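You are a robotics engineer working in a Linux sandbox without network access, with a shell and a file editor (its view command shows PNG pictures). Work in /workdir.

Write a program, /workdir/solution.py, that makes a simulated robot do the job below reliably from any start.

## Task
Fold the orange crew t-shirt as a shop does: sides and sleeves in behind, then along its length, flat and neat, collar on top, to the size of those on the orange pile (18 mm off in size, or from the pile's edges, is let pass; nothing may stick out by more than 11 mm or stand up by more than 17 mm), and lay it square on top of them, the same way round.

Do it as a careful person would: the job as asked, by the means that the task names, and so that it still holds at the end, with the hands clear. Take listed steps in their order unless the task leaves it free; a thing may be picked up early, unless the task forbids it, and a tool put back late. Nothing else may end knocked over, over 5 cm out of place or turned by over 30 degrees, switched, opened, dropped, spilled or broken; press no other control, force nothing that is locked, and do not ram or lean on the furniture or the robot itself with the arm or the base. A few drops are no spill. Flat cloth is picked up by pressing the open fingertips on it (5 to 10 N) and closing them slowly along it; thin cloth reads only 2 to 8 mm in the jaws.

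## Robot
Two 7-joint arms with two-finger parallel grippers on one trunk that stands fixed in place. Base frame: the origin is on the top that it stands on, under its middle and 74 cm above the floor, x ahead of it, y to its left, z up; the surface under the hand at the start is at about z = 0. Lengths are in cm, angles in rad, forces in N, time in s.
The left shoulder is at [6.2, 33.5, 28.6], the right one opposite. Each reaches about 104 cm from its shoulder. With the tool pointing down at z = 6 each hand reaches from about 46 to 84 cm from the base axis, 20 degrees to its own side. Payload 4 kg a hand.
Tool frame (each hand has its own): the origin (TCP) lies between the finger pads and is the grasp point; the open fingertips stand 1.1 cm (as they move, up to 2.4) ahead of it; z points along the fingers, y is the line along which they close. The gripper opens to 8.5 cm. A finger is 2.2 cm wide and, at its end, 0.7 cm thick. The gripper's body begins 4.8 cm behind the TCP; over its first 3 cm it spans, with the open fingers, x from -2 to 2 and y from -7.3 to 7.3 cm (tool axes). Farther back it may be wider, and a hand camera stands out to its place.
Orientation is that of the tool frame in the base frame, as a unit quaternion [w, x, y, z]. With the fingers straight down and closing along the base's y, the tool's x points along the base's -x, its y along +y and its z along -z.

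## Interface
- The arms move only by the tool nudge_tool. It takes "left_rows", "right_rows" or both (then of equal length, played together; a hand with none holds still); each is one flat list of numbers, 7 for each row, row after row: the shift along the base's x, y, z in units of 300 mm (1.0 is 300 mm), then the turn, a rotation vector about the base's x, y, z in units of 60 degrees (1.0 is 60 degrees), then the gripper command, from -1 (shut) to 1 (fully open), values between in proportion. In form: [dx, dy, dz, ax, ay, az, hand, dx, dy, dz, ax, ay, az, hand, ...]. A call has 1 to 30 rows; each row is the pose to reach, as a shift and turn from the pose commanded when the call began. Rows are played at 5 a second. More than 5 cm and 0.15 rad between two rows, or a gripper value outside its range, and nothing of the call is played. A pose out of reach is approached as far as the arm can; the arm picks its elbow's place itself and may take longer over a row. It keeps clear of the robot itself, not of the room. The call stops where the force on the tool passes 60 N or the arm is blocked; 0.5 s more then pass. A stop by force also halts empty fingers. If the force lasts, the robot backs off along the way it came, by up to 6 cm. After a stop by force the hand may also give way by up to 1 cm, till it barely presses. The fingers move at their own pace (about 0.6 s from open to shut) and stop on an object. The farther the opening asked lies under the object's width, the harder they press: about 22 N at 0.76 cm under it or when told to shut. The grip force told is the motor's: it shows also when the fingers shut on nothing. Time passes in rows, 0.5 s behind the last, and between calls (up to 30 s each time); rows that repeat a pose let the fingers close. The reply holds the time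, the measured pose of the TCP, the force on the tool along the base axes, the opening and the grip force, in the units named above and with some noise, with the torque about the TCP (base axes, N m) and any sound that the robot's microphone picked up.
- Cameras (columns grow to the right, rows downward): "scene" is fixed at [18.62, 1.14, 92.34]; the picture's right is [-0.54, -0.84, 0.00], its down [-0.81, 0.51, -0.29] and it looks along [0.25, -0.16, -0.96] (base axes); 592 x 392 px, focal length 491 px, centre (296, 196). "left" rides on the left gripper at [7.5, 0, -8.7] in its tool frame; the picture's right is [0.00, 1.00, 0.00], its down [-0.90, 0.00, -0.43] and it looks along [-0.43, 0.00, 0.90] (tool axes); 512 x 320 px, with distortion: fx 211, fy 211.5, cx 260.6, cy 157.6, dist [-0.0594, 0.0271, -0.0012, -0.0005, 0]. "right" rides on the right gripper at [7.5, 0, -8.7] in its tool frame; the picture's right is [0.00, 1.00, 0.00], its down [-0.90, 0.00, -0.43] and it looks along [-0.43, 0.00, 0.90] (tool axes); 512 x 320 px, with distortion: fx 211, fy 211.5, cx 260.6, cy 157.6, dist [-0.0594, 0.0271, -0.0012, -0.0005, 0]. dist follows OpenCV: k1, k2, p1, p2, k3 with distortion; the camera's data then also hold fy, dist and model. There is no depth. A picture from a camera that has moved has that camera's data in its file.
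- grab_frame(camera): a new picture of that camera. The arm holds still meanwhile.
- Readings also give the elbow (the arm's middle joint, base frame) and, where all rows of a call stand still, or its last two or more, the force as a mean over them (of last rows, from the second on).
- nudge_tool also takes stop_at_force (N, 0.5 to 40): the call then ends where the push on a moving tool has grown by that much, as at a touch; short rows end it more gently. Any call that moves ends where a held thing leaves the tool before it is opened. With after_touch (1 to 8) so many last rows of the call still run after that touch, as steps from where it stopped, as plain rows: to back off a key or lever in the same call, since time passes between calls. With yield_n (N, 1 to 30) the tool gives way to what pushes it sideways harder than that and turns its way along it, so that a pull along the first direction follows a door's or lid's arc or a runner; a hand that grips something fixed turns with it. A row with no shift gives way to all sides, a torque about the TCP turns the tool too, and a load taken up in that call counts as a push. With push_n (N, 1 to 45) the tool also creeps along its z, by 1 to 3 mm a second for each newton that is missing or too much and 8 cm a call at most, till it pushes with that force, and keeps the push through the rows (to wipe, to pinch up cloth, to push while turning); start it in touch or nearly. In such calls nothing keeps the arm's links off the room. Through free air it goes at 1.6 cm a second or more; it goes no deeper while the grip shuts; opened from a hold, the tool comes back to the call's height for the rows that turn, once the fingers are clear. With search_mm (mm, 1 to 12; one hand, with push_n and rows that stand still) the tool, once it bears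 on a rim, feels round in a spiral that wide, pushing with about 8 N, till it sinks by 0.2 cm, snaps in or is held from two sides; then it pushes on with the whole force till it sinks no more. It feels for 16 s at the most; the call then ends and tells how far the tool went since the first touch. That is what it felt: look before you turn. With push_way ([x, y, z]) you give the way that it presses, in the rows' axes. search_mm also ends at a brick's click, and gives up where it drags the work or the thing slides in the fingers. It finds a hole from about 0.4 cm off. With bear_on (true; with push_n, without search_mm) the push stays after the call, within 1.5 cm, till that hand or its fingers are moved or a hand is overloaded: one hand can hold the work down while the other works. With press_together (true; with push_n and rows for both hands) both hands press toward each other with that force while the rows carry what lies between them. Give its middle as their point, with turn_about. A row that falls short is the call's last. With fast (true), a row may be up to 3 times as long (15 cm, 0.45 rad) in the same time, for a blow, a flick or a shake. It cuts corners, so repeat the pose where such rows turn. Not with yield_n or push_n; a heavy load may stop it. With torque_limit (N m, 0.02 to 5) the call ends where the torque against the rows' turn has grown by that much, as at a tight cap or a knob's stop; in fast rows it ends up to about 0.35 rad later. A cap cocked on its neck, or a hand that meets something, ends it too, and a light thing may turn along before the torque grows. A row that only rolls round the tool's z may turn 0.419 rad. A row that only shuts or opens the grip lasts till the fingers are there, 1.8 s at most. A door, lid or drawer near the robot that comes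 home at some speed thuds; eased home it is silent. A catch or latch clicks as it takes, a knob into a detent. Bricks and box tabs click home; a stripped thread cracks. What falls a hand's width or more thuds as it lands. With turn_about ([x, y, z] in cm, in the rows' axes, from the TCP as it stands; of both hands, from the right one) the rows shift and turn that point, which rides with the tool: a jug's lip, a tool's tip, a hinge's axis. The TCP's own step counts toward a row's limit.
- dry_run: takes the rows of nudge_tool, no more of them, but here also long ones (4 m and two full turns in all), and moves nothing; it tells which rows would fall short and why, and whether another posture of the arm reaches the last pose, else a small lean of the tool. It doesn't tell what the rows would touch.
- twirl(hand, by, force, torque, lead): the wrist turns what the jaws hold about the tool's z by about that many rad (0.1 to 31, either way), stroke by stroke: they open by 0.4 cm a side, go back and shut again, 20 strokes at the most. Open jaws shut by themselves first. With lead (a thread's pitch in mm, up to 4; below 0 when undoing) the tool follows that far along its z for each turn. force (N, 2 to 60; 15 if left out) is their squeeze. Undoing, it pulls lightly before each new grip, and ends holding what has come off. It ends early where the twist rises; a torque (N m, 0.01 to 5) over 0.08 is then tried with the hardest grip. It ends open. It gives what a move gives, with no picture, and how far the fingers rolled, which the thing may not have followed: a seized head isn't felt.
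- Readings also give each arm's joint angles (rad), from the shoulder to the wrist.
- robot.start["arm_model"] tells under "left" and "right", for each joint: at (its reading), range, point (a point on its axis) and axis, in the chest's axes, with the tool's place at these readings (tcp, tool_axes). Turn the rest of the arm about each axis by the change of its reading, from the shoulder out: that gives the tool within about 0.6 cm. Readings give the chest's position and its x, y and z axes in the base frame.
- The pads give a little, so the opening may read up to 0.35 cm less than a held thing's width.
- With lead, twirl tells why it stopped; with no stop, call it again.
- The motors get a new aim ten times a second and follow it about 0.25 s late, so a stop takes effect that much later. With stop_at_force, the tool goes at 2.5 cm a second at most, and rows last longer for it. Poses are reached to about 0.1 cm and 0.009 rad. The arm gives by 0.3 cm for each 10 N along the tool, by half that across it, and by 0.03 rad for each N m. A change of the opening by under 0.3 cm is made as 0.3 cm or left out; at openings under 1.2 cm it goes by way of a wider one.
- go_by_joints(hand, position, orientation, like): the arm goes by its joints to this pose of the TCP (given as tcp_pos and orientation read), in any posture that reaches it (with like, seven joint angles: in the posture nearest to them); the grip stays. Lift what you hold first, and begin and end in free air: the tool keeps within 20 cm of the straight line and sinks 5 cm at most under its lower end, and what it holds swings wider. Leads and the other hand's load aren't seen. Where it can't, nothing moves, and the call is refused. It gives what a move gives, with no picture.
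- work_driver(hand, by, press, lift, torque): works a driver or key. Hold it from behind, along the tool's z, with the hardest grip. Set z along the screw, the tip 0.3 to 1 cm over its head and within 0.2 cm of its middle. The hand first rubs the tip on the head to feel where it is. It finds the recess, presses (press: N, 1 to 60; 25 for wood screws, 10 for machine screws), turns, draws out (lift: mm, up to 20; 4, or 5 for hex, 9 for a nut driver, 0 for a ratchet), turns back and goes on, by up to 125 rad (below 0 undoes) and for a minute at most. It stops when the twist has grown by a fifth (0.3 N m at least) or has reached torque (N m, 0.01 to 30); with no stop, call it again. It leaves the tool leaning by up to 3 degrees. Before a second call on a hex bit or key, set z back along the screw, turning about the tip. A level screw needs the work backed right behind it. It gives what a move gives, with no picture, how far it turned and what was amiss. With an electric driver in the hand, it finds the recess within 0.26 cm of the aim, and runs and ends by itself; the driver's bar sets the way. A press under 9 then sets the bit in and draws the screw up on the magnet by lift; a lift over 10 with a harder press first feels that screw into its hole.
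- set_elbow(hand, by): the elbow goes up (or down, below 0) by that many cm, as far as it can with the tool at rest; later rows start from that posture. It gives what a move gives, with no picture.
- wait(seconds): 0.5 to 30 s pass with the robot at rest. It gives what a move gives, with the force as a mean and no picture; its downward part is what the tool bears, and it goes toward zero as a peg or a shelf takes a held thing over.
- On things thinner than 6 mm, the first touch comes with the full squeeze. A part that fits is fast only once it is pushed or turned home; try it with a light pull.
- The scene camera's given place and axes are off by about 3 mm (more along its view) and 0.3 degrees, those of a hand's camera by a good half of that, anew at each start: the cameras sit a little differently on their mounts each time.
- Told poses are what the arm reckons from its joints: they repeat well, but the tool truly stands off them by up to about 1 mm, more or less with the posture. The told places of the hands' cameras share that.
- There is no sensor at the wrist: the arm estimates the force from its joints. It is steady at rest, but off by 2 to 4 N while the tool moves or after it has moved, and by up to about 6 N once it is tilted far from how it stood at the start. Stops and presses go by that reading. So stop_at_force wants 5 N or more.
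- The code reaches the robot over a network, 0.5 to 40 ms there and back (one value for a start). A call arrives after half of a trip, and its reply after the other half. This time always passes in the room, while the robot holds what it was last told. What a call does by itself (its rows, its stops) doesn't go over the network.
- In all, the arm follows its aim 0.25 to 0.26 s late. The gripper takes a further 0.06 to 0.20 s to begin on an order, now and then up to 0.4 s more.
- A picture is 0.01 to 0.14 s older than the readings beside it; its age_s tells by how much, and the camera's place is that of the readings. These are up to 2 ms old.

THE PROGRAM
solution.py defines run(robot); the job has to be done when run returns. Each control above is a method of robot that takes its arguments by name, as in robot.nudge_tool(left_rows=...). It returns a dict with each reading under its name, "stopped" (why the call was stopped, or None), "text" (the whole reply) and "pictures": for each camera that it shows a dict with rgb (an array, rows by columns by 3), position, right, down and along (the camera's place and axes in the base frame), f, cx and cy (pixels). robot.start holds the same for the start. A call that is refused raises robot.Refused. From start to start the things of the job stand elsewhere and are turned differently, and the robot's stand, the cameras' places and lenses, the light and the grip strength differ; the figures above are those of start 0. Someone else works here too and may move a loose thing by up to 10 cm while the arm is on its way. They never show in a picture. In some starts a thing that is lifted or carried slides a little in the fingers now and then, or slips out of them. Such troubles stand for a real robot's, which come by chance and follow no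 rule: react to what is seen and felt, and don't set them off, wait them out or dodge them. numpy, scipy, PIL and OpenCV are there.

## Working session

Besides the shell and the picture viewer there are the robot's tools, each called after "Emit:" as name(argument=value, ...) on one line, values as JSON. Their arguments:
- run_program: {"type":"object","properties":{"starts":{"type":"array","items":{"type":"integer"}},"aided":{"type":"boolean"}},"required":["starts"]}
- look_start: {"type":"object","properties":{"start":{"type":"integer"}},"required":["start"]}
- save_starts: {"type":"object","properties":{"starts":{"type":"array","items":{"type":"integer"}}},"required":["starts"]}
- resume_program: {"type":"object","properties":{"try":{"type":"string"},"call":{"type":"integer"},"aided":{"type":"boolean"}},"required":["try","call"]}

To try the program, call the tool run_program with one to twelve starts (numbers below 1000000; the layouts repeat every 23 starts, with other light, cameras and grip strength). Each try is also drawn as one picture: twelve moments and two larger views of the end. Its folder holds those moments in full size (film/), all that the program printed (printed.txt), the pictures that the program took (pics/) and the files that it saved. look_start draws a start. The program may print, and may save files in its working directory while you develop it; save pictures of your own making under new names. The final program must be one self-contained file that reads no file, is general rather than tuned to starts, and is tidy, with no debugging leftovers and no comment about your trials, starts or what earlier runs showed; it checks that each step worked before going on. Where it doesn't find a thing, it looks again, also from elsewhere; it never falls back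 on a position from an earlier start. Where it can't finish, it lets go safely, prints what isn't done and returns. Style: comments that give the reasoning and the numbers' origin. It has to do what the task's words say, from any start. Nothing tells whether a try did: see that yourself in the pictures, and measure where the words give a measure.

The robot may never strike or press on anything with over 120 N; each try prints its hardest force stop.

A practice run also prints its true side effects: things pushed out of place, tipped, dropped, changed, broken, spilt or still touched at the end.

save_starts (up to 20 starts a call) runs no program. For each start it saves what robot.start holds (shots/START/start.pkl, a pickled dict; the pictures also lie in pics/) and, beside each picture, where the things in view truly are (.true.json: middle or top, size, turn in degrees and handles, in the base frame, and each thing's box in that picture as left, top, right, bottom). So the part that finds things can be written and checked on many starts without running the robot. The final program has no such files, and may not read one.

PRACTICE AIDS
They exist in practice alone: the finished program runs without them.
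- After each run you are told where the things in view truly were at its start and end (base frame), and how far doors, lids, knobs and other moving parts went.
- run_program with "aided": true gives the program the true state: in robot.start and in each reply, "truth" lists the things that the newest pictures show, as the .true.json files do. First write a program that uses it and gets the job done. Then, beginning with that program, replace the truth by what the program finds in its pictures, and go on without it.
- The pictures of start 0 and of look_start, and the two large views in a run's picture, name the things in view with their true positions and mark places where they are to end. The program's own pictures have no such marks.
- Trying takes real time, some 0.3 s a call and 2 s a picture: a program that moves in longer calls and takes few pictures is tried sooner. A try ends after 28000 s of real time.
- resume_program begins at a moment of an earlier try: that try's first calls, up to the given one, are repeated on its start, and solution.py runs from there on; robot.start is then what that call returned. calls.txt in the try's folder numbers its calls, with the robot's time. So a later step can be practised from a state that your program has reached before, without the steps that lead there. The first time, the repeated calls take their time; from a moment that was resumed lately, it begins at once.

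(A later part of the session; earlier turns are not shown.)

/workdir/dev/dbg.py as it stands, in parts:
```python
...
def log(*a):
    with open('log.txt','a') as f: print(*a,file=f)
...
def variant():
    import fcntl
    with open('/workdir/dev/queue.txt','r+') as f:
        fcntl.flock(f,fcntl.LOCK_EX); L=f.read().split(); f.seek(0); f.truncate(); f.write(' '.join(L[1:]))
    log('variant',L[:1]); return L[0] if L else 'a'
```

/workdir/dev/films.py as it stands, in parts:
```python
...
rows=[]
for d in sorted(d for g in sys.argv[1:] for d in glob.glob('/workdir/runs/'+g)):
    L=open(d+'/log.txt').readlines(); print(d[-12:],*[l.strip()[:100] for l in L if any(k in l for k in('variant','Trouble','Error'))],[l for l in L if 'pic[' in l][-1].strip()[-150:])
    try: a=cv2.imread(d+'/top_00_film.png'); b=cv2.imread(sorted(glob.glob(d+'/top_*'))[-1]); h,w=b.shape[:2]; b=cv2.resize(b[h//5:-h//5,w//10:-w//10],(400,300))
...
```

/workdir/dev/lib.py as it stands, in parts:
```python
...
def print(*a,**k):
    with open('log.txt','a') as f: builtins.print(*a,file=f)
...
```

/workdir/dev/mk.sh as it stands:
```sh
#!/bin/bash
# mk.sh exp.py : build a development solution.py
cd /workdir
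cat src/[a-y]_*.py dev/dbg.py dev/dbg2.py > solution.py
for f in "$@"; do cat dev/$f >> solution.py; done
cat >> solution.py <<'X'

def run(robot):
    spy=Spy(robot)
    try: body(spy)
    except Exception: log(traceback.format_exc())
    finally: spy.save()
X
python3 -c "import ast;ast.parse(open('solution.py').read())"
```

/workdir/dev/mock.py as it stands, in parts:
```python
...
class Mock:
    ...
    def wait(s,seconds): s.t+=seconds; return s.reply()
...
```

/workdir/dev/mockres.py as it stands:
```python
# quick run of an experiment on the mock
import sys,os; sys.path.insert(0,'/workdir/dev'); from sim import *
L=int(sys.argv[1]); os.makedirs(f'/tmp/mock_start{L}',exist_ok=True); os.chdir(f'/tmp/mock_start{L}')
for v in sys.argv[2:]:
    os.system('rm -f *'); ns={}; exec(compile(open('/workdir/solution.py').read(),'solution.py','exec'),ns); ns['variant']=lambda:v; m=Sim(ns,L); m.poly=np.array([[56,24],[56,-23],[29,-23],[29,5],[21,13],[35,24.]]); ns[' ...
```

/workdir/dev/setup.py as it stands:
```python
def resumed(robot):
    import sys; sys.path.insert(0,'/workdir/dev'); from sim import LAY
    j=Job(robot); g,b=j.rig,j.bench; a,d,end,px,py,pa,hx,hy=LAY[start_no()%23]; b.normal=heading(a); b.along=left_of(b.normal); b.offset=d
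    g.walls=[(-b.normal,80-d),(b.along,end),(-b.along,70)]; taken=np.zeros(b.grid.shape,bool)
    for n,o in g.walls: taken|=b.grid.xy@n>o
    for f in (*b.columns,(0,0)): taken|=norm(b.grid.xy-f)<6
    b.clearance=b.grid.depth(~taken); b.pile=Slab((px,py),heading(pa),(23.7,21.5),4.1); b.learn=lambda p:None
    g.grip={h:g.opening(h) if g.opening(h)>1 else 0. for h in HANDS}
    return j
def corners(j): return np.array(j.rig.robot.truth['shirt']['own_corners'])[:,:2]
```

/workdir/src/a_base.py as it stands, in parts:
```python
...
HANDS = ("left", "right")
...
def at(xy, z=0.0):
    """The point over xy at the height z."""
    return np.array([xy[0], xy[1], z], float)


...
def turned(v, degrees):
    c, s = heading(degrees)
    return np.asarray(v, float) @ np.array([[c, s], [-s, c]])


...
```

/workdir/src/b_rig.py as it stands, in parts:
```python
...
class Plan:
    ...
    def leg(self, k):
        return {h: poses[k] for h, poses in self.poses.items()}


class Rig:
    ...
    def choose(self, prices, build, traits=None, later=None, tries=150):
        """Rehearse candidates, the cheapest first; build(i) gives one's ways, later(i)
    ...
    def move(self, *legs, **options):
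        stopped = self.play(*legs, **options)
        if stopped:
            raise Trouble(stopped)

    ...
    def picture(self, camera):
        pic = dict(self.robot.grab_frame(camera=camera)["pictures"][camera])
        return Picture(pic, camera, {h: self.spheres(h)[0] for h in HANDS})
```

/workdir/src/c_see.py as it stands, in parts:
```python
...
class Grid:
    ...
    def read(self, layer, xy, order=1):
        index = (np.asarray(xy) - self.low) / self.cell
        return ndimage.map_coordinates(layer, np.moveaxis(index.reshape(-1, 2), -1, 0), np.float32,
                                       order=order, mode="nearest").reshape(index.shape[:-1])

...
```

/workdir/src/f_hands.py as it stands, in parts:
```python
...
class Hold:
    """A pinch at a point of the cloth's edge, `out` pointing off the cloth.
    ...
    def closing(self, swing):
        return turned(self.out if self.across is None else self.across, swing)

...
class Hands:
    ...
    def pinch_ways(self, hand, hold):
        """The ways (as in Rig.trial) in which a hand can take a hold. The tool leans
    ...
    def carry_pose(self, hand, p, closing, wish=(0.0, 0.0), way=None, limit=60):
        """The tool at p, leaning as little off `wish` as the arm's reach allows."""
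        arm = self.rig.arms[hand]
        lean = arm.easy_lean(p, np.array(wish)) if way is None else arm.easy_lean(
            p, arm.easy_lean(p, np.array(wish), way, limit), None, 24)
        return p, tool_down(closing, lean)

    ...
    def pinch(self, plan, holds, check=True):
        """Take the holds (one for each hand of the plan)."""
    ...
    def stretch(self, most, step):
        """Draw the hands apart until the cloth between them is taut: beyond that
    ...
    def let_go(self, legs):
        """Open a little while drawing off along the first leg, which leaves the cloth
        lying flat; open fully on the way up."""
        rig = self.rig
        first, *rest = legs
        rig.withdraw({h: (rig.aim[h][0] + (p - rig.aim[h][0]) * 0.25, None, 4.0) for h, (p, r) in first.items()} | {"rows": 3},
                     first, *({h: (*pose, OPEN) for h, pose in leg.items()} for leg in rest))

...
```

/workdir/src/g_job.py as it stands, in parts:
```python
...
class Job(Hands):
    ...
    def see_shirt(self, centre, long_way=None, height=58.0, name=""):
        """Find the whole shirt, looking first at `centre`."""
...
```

View /workdir/dev/v.png

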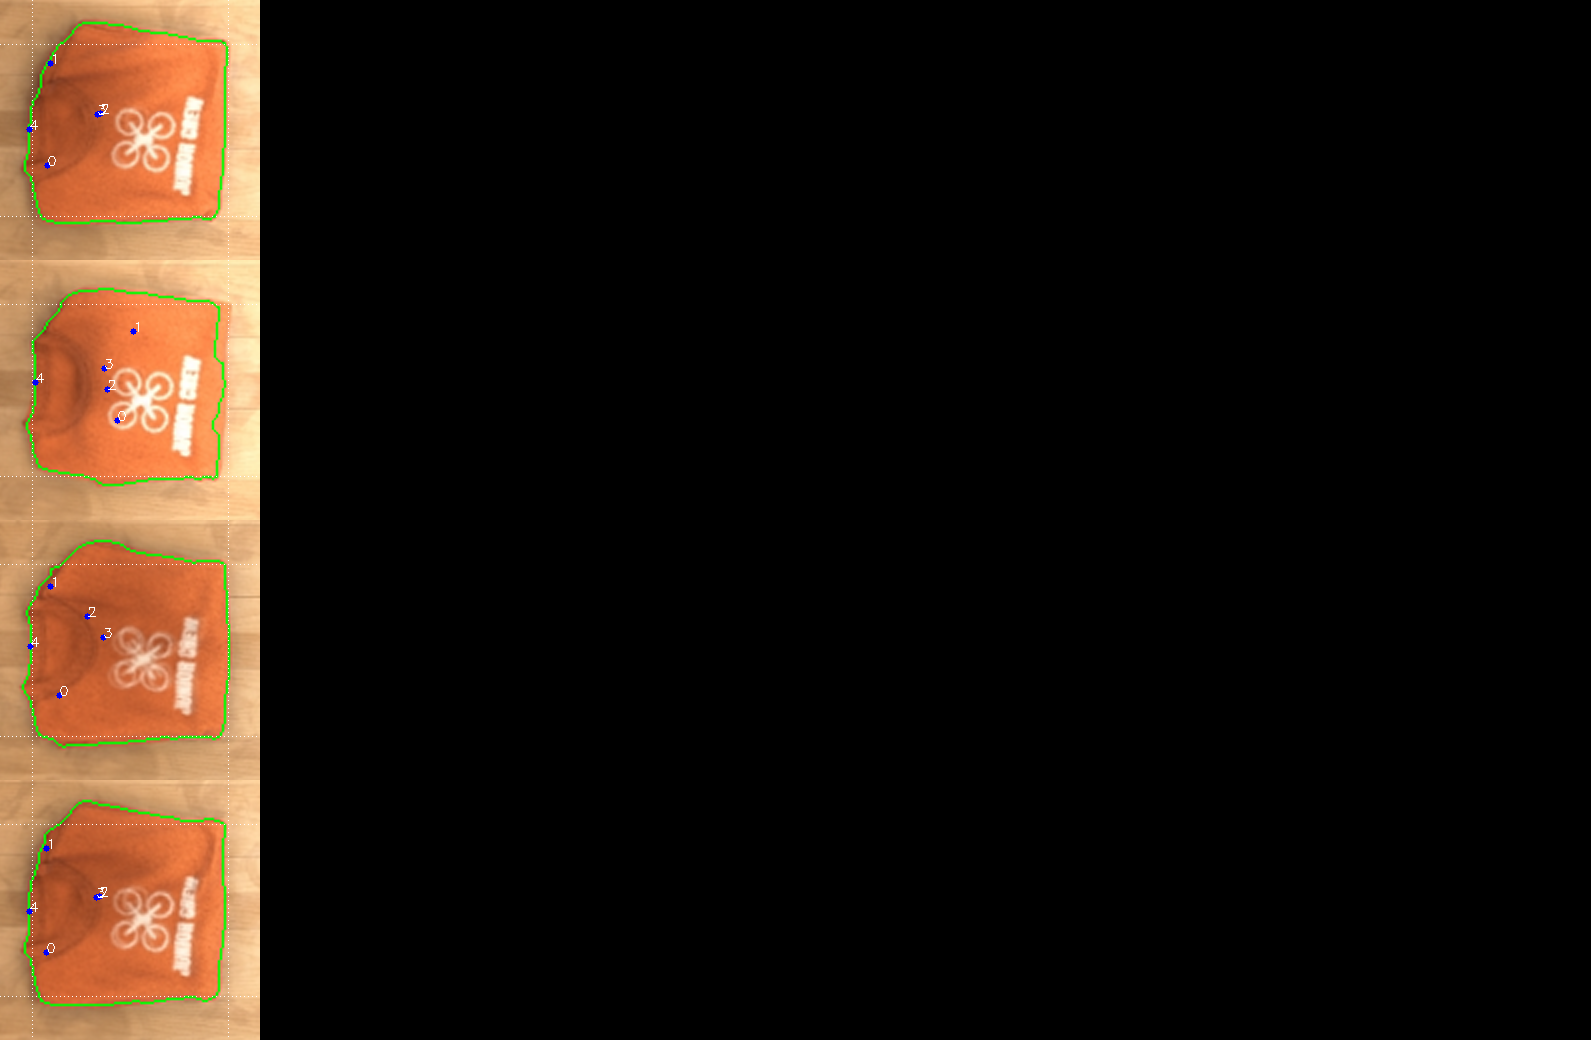

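```bash
cd /workdir; cat > dev/exp9.py <<'X'
def film(j,h='scene'):
    p=j.rig.picture(h); j.frames.append(cv2.resize(p.rgb,(453,300),interpolation=cv2.INTER_AREA)); cv2.imwrite('top_00_film.png',np.hstack(j.frames)[:,:,::-1])
def carry(j,holds,paths,way,along=None,check=False):
    def build(i):
        B={}
        for h,H,P in zip(orders[i],holds,paths):
            B[h]=[(price,poses+[j.carry_pose(h,np.array(p,float),H.closing(0)*n[1],np.array(n[2])+(way*l if np.ndim(l)==0 else l),along) for p,l in P],n) for price,poses,n in j.pinch_ways(h,H)]
        return B
    orders=list(itertools.permutations(HANDS,len(holds))); i,plan=j.rig.choose([0,0],build); log('NOTE',orders[i],plan.cost)
    j.pinch(plan,dict(zip(orders[i],holds)),check); return plan
def zlay(j,vs,vh,Hs,Hh,X=49.,Y=18.,less=1.):
    g=j.rig; holds=[Hold((47-vs,21.6-(vs-10.8)*.5),(0,1),1.8,4.,(1,0)),Hold((47.9-vh,-22.6),(0,-1),1.8,4.,(1,0))]; way=np.array([1.,0])
    def P(y,H):
        W=H-less; X_=X-(Hh-H)/2
        return [((36,y*.95,12),0),((28,y*.95+Y/2,36),0),((22,y*.95+Y,42),0),((X_-10,y+Y,H+4),0),((X_,y+Y,H+2.4),0),((X_-4,y+Y,H+1),0),((X_-W*.6,y+Y,H*.5+2.4),10),((X_-W,y+Y,3.6),20),((X_-W-4,y+Y,5),20),((X_-W-4,y+Y,14),10)]
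    plan=carry(j,holds,[P(20.,Hs),P(-20.,Hh)],way,way,True)
    g.move(*(plan.leg(k) for k in(2,3,4))); w=(j.stretch(46,1.)-1.5-40)/2
    L=[{h:(plan.poses[h][k][0]+[0,w*sg,0],plan.poses[h][k][1]) for h,sg in zip(HANDS,(1,-1))} for k in range(5,12)]
    g.move(*L[:5]); j.let_go(L[5:])
def widths(cloth,ys):
    xy=cloth.view.grid.xy[cloth.mask]; return [np.round([xy[abs(xy[:,1]-y)<.6,0].min()-.12,xy[abs(xy[:,1]-y)<.6,0].max()+.12],1).tolist() for y in ys]
def tuck(j,c,y0,pts=((9,15),(18,22),(28,17),(39,7)),w=8.,lean=15,zl=4.2,xs=(7.3,-7.3),roll=0):
    g=j.rig; T=pts[-1][0]
    holds=[Hold((c+x,y0),(0,1),0,w,(0,1),splays=[(-np.sign(x)*l,0) for l in(-8,4,16,26)]) for x in xs]
    P=lambda x:[((c+x,y0,5.5),0)]+[((c+x,y0-a,b),np.array([-np.sign(x)*roll*(b>10),0])) for a,b in pts]+[((c+x,y0-T-3,zl),lean),((c+x,y0-T-7,zl+1.5),lean),((c+x,y0-T-7,14),0)]
    plan=carry(j,holds,[P(x) for x in xs],np.array([0,1.])); n=3+len(pts)
    g.move(*(plan.leg(k) for k in range(2,n+1))); j.let_go([plan.leg(n+1),plan.leg(n+2)])
def strip_and_tuck(j,v,**k):
    cl=j.see_shirt(np.array([37,18.]),name='strip'+v,height=45); xy=cl.view.grid.xy[cl.mask]; lo,hi=np.percentile(xy[:,1],[.3,99.7])
    W=widths(cl,lo+np.array([2,12,24,33,41])); log('WID',lo,hi,W,[round(b-a,1) for a,b in W])
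    tuck(j,np.mean(W[2]),(lo+hi)/2-.4,**k)
    cl=j.see_shirt(np.array([37,-12.]),name='packet'+v,height=45); xy=cl.view.grid.xy[cl.mask]; lo,hi=np.percentile(xy[:,1],[.3,99.7])
    W=widths(cl,lo+np.array([2,7,12,16,19])); log('WID',hi-lo,W,[round(b-a,1) for a,b in W])
def body(robot):
    v=variant(); j=resumed(robot); g=j.rig; j.frames=[]; j.measure_pile=lambda *a:0
    zlay(j,*{'a':(12,12.2,21,21.5),'b':(11,12.2,19,21.5),'c':(10.5,11.5,18,20),'d':(11,12.2,19,21.5)}[v])
    strip_and_tuck(j,v,roll=15*(v=='d'))
    robot.wait(seconds=.5)
X
cat > dev/pk.py <<'X'
import sys,glob,cv2,numpy as np
rows=[]
for d in sorted(d for g in sys.argv[1:] for d in glob.glob('/workdir/runs/'+g)):
    L=open(d+'/log.txt').readlines(); print(d[-12:],*[l.strip()[:100] for l in L if any(k in l for k in('variant','Trouble','Error'))])
    for a,b in zip(L,L[1:]):
        if b.startswith('SEE'): print('  ',a.strip()[-118:])
        if b.startswith('WID'): print('  ',b.strip())
    ims=[]
    for f in sorted(glob.glob(d+'/top_*')):
        if 'film' in f: continue
        b=cv2.imread(f); h,w=b.shape[:2]; k=220 if 'strip' in f else 130; b=np.pad(b,((100,100),(100,100),(0,0)))[h//2-30:h//2+230,w//2+100-k:w//2+100+k].copy()
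        for x in(k-98,k+98): b[::4,x]=255
        for y in(130-86,130+86): b[y,::4]=255
        cv2.putText(b,d.split('/')[-1][:3]+f.split('_')[-1][:-4],(2,12),0,.45,(0,0,0),1); ims.append(b)
    if ims: rows.append(np.hstack(ims))
W=max(r.shape[1] for r in rows); rows=[np.pad(r,((0,0),(0,W-r.shape[1]),(0,0))) for r in rows]; c=max(1,1900//W) if len(rows)>2 else 1; c=min(c,2)
while len(rows)%c: rows.append(rows[0]*0)
cv2.imwrite('/workdir/dev/v.png',np.vstack([np.hstack(rows[i:i+c]) for i in range(0,len(rows),c)]))
X
dev/mk.sh setup.py exp9.py; export OMP_NUM_THREADS=1; python3 dev/mockres.py 14 b; grep -E 'NOTE|WHY' /tmp/mock_start14/log.txt | cut -c1-250; echo "a b c d" > dev/queue.txt
```

```text
b WID 47.0 [[28.8, 56.0], [28.8, 56.0], [28.8, 56.0], [28.8, 56.0], [28.8, 56.0]] [27.2, 27.2, 27.2, 27.2, 27.2]
#45 wait  t=65.3 real=0 l:[35.4, 12.8, 35.1] F[0, 0, 0] o8.5 r:[35.4, -11.2, 35.1] F[0, 0, 0] o8.5 
END real 4 sim 65.3

NOTE ('left', 'right') 0.042925555795696235
NOTE ('right', 'left') 1.1425049999205783
```

Emit:
resume_program(try="013_start60", call=79, aided=true)

```text
start 60: the program ran to its end; ended at 270 s after 36 calls; force stops 0; side effects: none; picture: runs/050_start60/film.png
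truly, at the start (base frame, cm): orange crew t-shirt middle [39.8, 39.5, 3.0], its own corners (two of the hem, then the upper outer ends) [[47.7, 38.4, 0.2], [40.6, 42.5, 0.5], [40.0, 48.2, 0.1], [46.3, 31.3, 0.1]], the middle of its top edge [29.7, 40.8, 0.9], 18% lying open; folded orange t-shirt middle [35.8, 67.7, 3.1], turned 107.0 degrees; folded orange t-shirt middle [34.8, 66.4, 1.0], turned 105.0 degrees
truly, at the end (base frame, cm): orange crew t-shirt middle [36.6, -15.3, 1.2], its own corners (two of the hem, then the upper outer ends) [[33.0, -4.7, 0.5], [42.2, -5.2, 0.7], [30.5, -12.9, 1.1], [36.7, -8.7, 1.6]], the middle of its top edge [40.4, -2.7, 0.4], 29% lying open
```

Emit:
resume_program(try="013_start60", call=79, aided=true)

```text
start 60: the program ran to its end; ended at 269 s after 36 calls; force stops 0; side effects: none; picture: runs/051_start60/film.png
truly, at the start (base frame, cm): orange crew t-shirt middle [39.8, 39.5, 3.0], its own corners (two of the hem, then the upper outer ends) [[47.7, 38.4, 0.2], [40.6, 42.5, 0.5], [40.0, 48.2, 0.1], [46.3, 31.3, 0.1]], the middle of its top edge [29.7, 40.8, 0.9], 18% lying open; folded orange t-shirt middle [35.8, 67.7, 3.1], turned 107.0 degrees; folded orange t-shirt middle [34.8, 66.4, 1.0], turned 105.0 degrees
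truly, at the end (base frame, cm): orange crew t-shirt middle [35.9, -15.6, 1.4], its own corners (two of the hem, then the upper outer ends) [[34.3, -5.2, 0.3], [42.2, -4.9, 0.4], [25.3, -16.8, 0.2], [38.8, -11.6, 2.1]], the middle of its top edge [37.0, -2.0, 0.5], 27% lying open
```

Emit:
resume_program(try="013_start60", call=79, aided=true)

```text
start 60: the program ran to its end; ended at 271 s after 37 calls; force stops 0; side effects: none; picture: runs/052_start60/film.png
truly, at the start (base frame, cm): orange crew t-shirt middle [39.8, 39.5, 3.0], its own corners (two of the hem, then the upper outer ends) [[47.7, 38.4, 0.2], [40.6, 42.5, 0.5], [40.0, 48.2, 0.1], [46.3, 31.3, 0.1]], the middle of its top edge [29.7, 40.8, 0.9], 18% lying open; folded orange t-shirt middle [35.8, 67.7, 3.1], turned 107.0 degrees; folded orange t-shirt middle [34.8, 66.4, 1.0], turned 105.0 degrees
truly, at the end (base frame, cm): orange crew t-shirt middle [36.6, -15.8, 1.4], its own corners (two of the hem, then the upper outer ends) [[34.5, -5.1, 0.5], [42.4, -6.3, 0.7], [26.3, -17.5, 0.1], [41.0, -11.0, 2.5]], the middle of its top edge [36.5, -2.1, 0.2], 27% lying open
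```

Emit:
resume_program(try="013_start60", call=79, aided=true)

```text
start 60: the program ran to its end; ended at 269 s after 36 calls; force stops 0; side effects: none; picture: runs/053_start60/film.png
truly, at the start (base frame, cm): orange crew t-shirt middle [39.8, 39.5, 3.0], its own corners (two of the hem, then the upper outer ends) [[47.7, 38.4, 0.2], [40.6, 42.5, 0.5], [40.0, 48.2, 0.1], [46.3, 31.3, 0.1]], the middle of its top edge [29.7, 40.8, 0.9], 18% lying open; folded orange t-shirt middle [35.8, 67.7, 3.1], turned 107.0 degrees; folded orange t-shirt middle [34.8, 66.4, 1.0], turned 105.0 degrees
truly, at the end (base frame, cm): orange crew t-shirt middle [36.3, -16.0, 1.4], its own corners (two of the hem, then the upper outer ends) [[32.9, -4.9, 0.3], [41.9, -5.1, 0.5], [26.3, -16.0, 1.2], [40.2, -12.2, 2.4]], the middle of its top edge [38.9, -2.5, 0.8], 26% lying open
```

```bash
cd /workdir; python3 dev/pk.py '05[0123]*'
```

```text
/050_start60 variant ['a']
    pic[3] right  [[32.6, -4.1, 0.2], [40.3, -4.3, 0.2], [27.8, 27.5, 0.1], [38.5, 32.7, 1.1]] [38.6, 42.9, 0.2] 0.51 2.6
   WID -5.0 43.25 [[27.6, 46.9], [26.9, 46.9], [27.4, 46.9], [27.4, 46.4], [26.6, 45.4]] [19.3, 20.0, 19.5, 19.0, 18.8]
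   pic[5] right  [[33.0, -4.7, 0.5], [42.2, -5.2, 0.7], [30.5, -12.9, 1.1], [36.7, -8.7, 1.6]] [40.4, -2.7, 0.4] 0.29 3.5
   WID 24.75 [[25.9, 46.6], [26.1, 47.4], [26.1, 47.6], [25.9, 47.9], [25.6, 48.4]] [20.7, 21.3, 21.5, 22.0, 22.8]
/051_start60 variant ['b']
    pic[3] right  [[33.8, -4.8, 0.6], [40.1, -5.1, 0.2], [25.8, 27.5, 0.8], [39.6, 32.3, 1.2]] [38.8, 42.6, 0.6] 0.48 2.8
   WID -5.25 42.75 [[27.6, 46.9], [27.9, 46.6], [28.6, 46.1], [26.1, 45.6], [27.9, 44.4]] [19.3, 18.7, 17.5, 19.5, 16.5]
   ic[5] right  [[34.3, -5.2, 0.3], [42.2, -4.9, 0.4], [25.3, -16.8, 0.2], [38.8, -11.6, 2.1]] [37.0, -2.0, 0.5] 0.27 4.1
   WID 25.0 [[27.4, 45.9], [25.6, 46.4], [26.4, 47.1], [26.1, 47.6], [25.9, 48.1]] [18.5, 20.8, 20.7, 21.5, 22.2]
/052_start60 variant ['c']
    pic[3] right  [[35.1, -4.8, 0.2], [40.5, -5.0, 0.2], [26.7, 27.3, 0.7], [42.2, 31.9, 1.2]] [38.7, 42.4, 0.4] 0.46 2.9
   WID -5.5 42.5 [[29.1, 47.1], [28.9, 47.1], [29.4, 46.9], [26.9, 46.1], [28.9, 44.9]] [18.0, 18.2, 17.5, 19.2, 16.0]
   ic[5] right  [[34.5, -5.1, 0.5], [42.4, -6.3, 0.7], [26.3, -17.5, 0.1], [41.0, -11.0, 2.5]] [36.5, -2.1, 0.2] 0.27 3.9
   WID 25.25 [[28.1, 46.6], [26.1, 47.4], [27.1, 48.1], [26.9, 48.6], [26.6, 48.9]] [18.5, 21.3, 21.0, 21.7, 22.3]
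/053_start60 variant ['d']
    pic[3] right  [[33.6, -4.6, 0.5], [40.8, -5.0, 0.2], [26.2, 27.5, 0.7], [39.9, 32.2, 1.2]] [38.8, 42.7, 0.7] 0.48 2.8
   WID -5.25 42.75 [[27.6, 47.4], [27.6, 46.9], [28.4, 46.4], [26.4, 45.9], [27.9, 44.6]] [19.8, 19.3, 18.0, 19.5, 16.7]
   ic[5] right  [[32.9, -4.9, 0.3], [41.9, -5.1, 0.5], [26.3, -16.0, 1.2], [40.2, -12.2, 2.4]] [38.9, -2.5, 0.8] 0.26 4.0
   WID 24.75 [[26.9, 45.9], [27.1, 46.4], [26.6, 46.9], [27.1, 47.4], [27.1, 48.1]] [19.0, 19.3, 20.3, 20.3, 21.0]
```

View /workdir/dev/v.png

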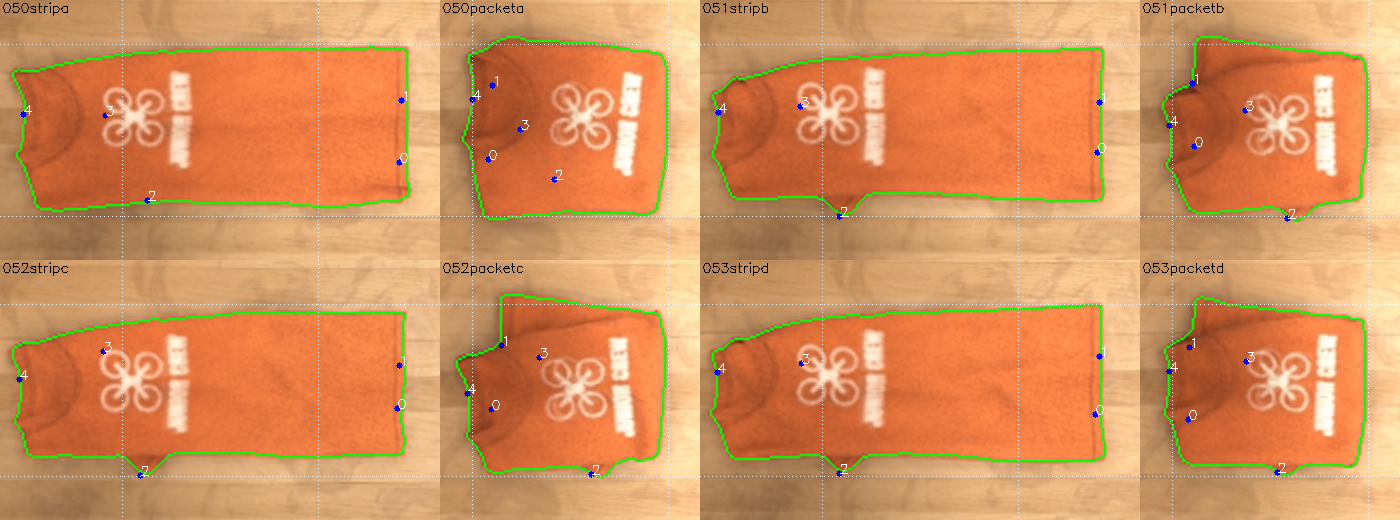

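```bash
cd /workdir; grep -n SEE runs/050*/log.txt; grep -E '^#(1[89]|2[0-6]) ' runs/050*/log.txt | cut -c1-80; sed -n '98,106p' runs/050*/calls.txt; python3 - <<'X'
s=open('dev/exp9.py').read()
s=s[:s.index('def body')]
s+='''
def tuck2(j,c,y0,path,w=8.,xs=(7.,-7.)):
    # path: (x,y,z,turn,lean)
    g=j.rig
    holds=[Hold((c+x,y0),(0,1),0,w,(0,1),splays=[(-np.sign(x)*l,0) for l in(-8,4,16,26)]) for x in xs]
    def build(i):
        B={}
        for h,H,x in zip(orders[i],holds,xs):
            B[h]=[(price,poses+[j.carry_pose(h,at(np.array([c+dx,y0+dy])+turned((x,0),t),z),turned(H.closing(0)*n[1],t),turned(np.array(n[2])+(0,l),t)) for dx,dy,z,t,l in path],n) for price,poses,n in j.pinch_ways(h,H)]
        return B
    orders=list(itertools.permutations(HANDS,2)); i,plan=g.choose([0,0],build); log('NOTE',orders[i],plan.cost)
    j.pinch(plan,dict(zip(orders[i],holds)),False); n=len(path)
    g.move(*(plan.leg(k) for k in range(2,n))); j.let_go([plan.leg(n),plan.leg(n+1)])
def body(robot):
    v=variant(); j=resumed(robot); g=j.rig; j.frames=[]; j.measure_pile=lambda *a:0
    end=lambda x,y,t:[(*(np.array([x,y])+turned((0,-a),t)),z,t,l) for a,z,l in((0,17,0),(11,7,0),(14,4.2,15),(18,5.7,15),(18,14,0))]
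    P={'a':[(0,0,6,0,0),(0,0,28,0,0),(0,8,28,0,0),(0,0,28,0,0)]+end(0,-14,0),
       'b':[(0,0,6,0,0),(0,-4,28,0,0),(-8,-12,28,45,0),(-15,-19,28,90,0)]+end(-1,-19,90),
       'c':[(0,0,6,0,0),(0,-1,17,0,0),(0,-6,23,0,0)]+end(0,-15,0),
       'd':[(0,0,6,0,0),(0,-9,15,0,0),(0,-18,21,0,0)]+end(0,-28,0)}[v]
    tuck2(j,37.15,18.7,P,*([6.,(6.3,-6.3)] if v=='d' else []))
    cl=j.see_shirt(np.array([37.15+P[-3][0],18.7+P[-3][1]])+turned((0,11),P[-1][3]),name='packet'+v,height=45)
    robot.wait(seconds=.5)
'''
open('dev/exp10.py','w').write(s)
X
dev/mk.sh setup.py exp10.py; export OMP_NUM_THREADS=1; for v in a b c d; do python3 dev/mockres.py 14 $v >/dev/null; grep -E 'NOTE|WHY|Trou' /tmp/mock_start14/log.txt | cut -c1-250; done; echo "a b c d" > dev/queue.txt
```

```text
25:SEE stripa area 922 print 60 unseen 0.0 centre [36.8 18.6]
41:SEE packeta area 519 print 64 unseen 0.0 centre [ 36.8 -14.5]
#18 nudge  t=224.9 real=3 l:[24.8, 39.8, 14.0] F[-0.7, 2.4, -1.0] o8.53 r:[24.5,
#19 go_by  t=228.9 real=4 l:[31.3, 30.0, 35.1] F[0.8, 0.5, -0.6] o8.53 
#20 go_by  t=233.6 real=4 r:[31.2, 6.0, 35.0] F[1.5, 2.3, -0.2] o8.53 
#21 pic[2] left  [[32.6, -4.1, 0.2], [40.3, -4.3, 0.2], [27.8, 27.5, 0.1], [38.5
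#22 pic[3] right  [[32.6, -4.1, 0.2], [40.3, -4.3, 0.2], [27.8, 27.5, 0.1], [38.
#23 go_by  t=237.9 real=4 l:[45.0, 18.7, 10.6] F[-0.3, 3.1, -0.1] o8.53 
#24 go_by  t=246.8 real=8 r:[30.1, 18.7, 10.4] F[-0.1, 1.4, 0.7] o8.53 
#25 nudge  t=248.5 real=6 l:[45.1, 18.7, 1.9] F[-0.2, 2.9, 3.3] o8.08 r:[30.1, 1
#26 nudge  t=250.4 real=18 l:[45.6, 18.7, 2.9] F[0.2, 2.0, 7.3] o0.71 r:[30.2, 1
98 228.9 s go_by_joints
99 233.6 s go_by_joints
100 233.6 s grab_frame
101 233.6 s grab_frame
102 237.9 s go_by_joints
103 246.8 s go_by_joints
104 248.5 s nudge_tool
105 250.4 s nudge_tool
106 254.1 s nudge_tool
NOTE ('right', 'left') 0.4164947325961862
NOTE ('left', 'right') 1.1728575518577846
NOTE ('right', 'left') 0.3630566701961724
NOTE ('left', 'right') 0.5391360826529105
```

Emit:
resume_program(try="050_start60", call=99, aided=true)

```text
start 60: the program ran to its end; ended at 271 s after 14 calls; force stops 0; side effects: none; picture: runs/054_start60/film.png
truly, at the start (base frame, cm): orange crew t-shirt middle [39.8, 39.5, 3.0], its own corners (two of the hem, then the upper outer ends) [[47.7, 38.4, 0.2], [40.6, 42.5, 0.5], [40.0, 48.2, 0.1], [46.3, 31.3, 0.1]], the middle of its top edge [29.7, 40.8, 0.9], 18% lying open; folded orange t-shirt middle [35.8, 67.7, 3.1], turned 107.0 degrees; folded orange t-shirt middle [34.8, 66.4, 1.0], turned 105.0 degrees
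truly, at the end (base frame, cm): orange crew t-shirt middle [36.6, -0.6, 1.6], its own corners (two of the hem, then the upper outer ends) [[31.3, 9.5, 0.4], [43.2, 7.8, 0.2], [33.5, 3.7, 1.1], [37.0, 4.8, 2.1]], the middle of its top edge [38.7, 12.3, 0.2], 27% lying open
```

Emit:
resume_program(try="050_start60", call=99, aided=true)

```text
start 60: the program ran to its end; ended at 264 s after 13 calls; force stops 0; side effects: none; picture: runs/055_start60/film.png
truly, at the start (base frame, cm): orange crew t-shirt middle [39.8, 39.5, 3.0], its own corners (two of the hem, then the upper outer ends) [[47.7, 38.4, 0.2], [40.6, 42.5, 0.5], [40.0, 48.2, 0.1], [46.3, 31.3, 0.1]], the middle of its top edge [29.7, 40.8, 0.9], 18% lying open; folded orange t-shirt middle [35.8, 67.7, 3.1], turned 107.0 degrees; folded orange t-shirt middle [34.8, 66.4, 1.0], turned 105.0 degrees
truly, at the end (base frame, cm): orange crew t-shirt middle [41.3, -0.6, 1.4], its own corners (two of the hem, then the upper outer ends) [[30.2, -8.8, 1.2], [31.5, 8.2, 0.6], [37.1, -4.7, 0.5], [35.6, -0.5, 1.6]], the middle of its top edge [28.6, 1.9, 0.4], 28% lying open
```

Emit:
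resume_program(try="050_start60", call=99, aided=true)

```text
start 60: the program ran to its end; ended at 271 s after 15 calls; force stops 0; side effects: none; picture: runs/056_start60/film.png
truly, at the start (base frame, cm): orange crew t-shirt middle [39.8, 39.5, 3.0], its own corners (two of the hem, then the upper outer ends) [[47.7, 38.4, 0.2], [40.6, 42.5, 0.5], [40.0, 48.2, 0.1], [46.3, 31.3, 0.1]], the middle of its top edge [29.7, 40.8, 0.9], 18% lying open; folded orange t-shirt middle [35.8, 67.7, 3.1], turned 107.0 degrees; folded orange t-shirt middle [34.8, 66.4, 1.0], turned 105.0 degrees
truly, at the end (base frame, cm): orange crew t-shirt middle [36.7, -1.7, 1.5], its own corners (two of the hem, then the upper outer ends) [[31.8, 8.6, 0.6], [41.9, 5.8, 0.2], [32.6, 3.3, 0.7], [37.3, 3.5, 2.5]], the middle of its top edge [39.3, 10.6, 0.2], 27% lying open
```

Emit:
resume_program(try="050_start60", call=99, aided=true)

```text
start 60: the program ran to its end; ended at 270 s after 14 calls; force stops 0; side effects: none; picture: runs/057_start60/film.png
truly, at the start (base frame, cm): orange crew t-shirt middle [39.8, 39.5, 3.0], its own corners (two of the hem, then the upper outer ends) [[47.7, 38.4, 0.2], [40.6, 42.5, 0.5], [40.0, 48.2, 0.1], [46.3, 31.3, 0.1]], the middle of its top edge [29.7, 40.8, 0.9], 18% lying open; folded orange t-shirt middle [35.8, 67.7, 3.1], turned 107.0 degrees; folded orange t-shirt middle [34.8, 66.4, 1.0], turned 105.0 degrees
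truly, at the end (base frame, cm): orange crew t-shirt middle [36.5, -14.8, 1.5], its own corners (two of the hem, then the upper outer ends) [[32.6, -5.1, 0.2], [41.0, -9.3, 0.1], [30.9, -11.5, 1.4], [38.0, -10.0, 3.1]], the middle of its top edge [39.7, -2.3, 0.2], 28% lying open
```

```bash
cd /workdir; python3 dev/pk.py '05[4567]*'; python3 -c "
import cv2;a=cv2.imread('dev/v.png');h=a.shape[0]//2;import numpy as np;cv2.imwrite('dev/v.png',cv2.resize(np.hstack([a[:h],a[h:]]),None,fx=1.5,fy=1.5))"
```

```text
/054_start60 variant ['a']
   #13 pic[1] right  [[31.3, 9.5, 0.4], [43.2, 7.8, 0.2], [33.5, 3.7, 1.1], [37.0, 4.8, 2.1]] [38.7, 12.3, 0.2] 0.27 4.4
/055_start60 variant ['b']
   12 pic[1] right  [[30.2, -8.8, 1.2], [31.5, 8.2, 0.6], [37.1, -4.7, 0.5], [35.6, -0.5, 1.6]] [28.6, 1.9, 0.4] 0.28 4.4
/056_start60 variant ['c']
   #14 pic[1] right  [[31.8, 8.6, 0.6], [41.9, 5.8, 0.2], [32.6, 3.3, 0.7], [37.3, 3.5, 2.5]] [39.3, 10.6, 0.2] 0.27 4.3
/057_start60 variant ['d']
   ic[1] right  [[32.6, -5.1, 0.2], [41.0, -9.3, 0.1], [30.9, -11.5, 1.4], [38.0, -10.0, 3.1]] [39.7, -2.3, 0.2] 0.28 3.9
```

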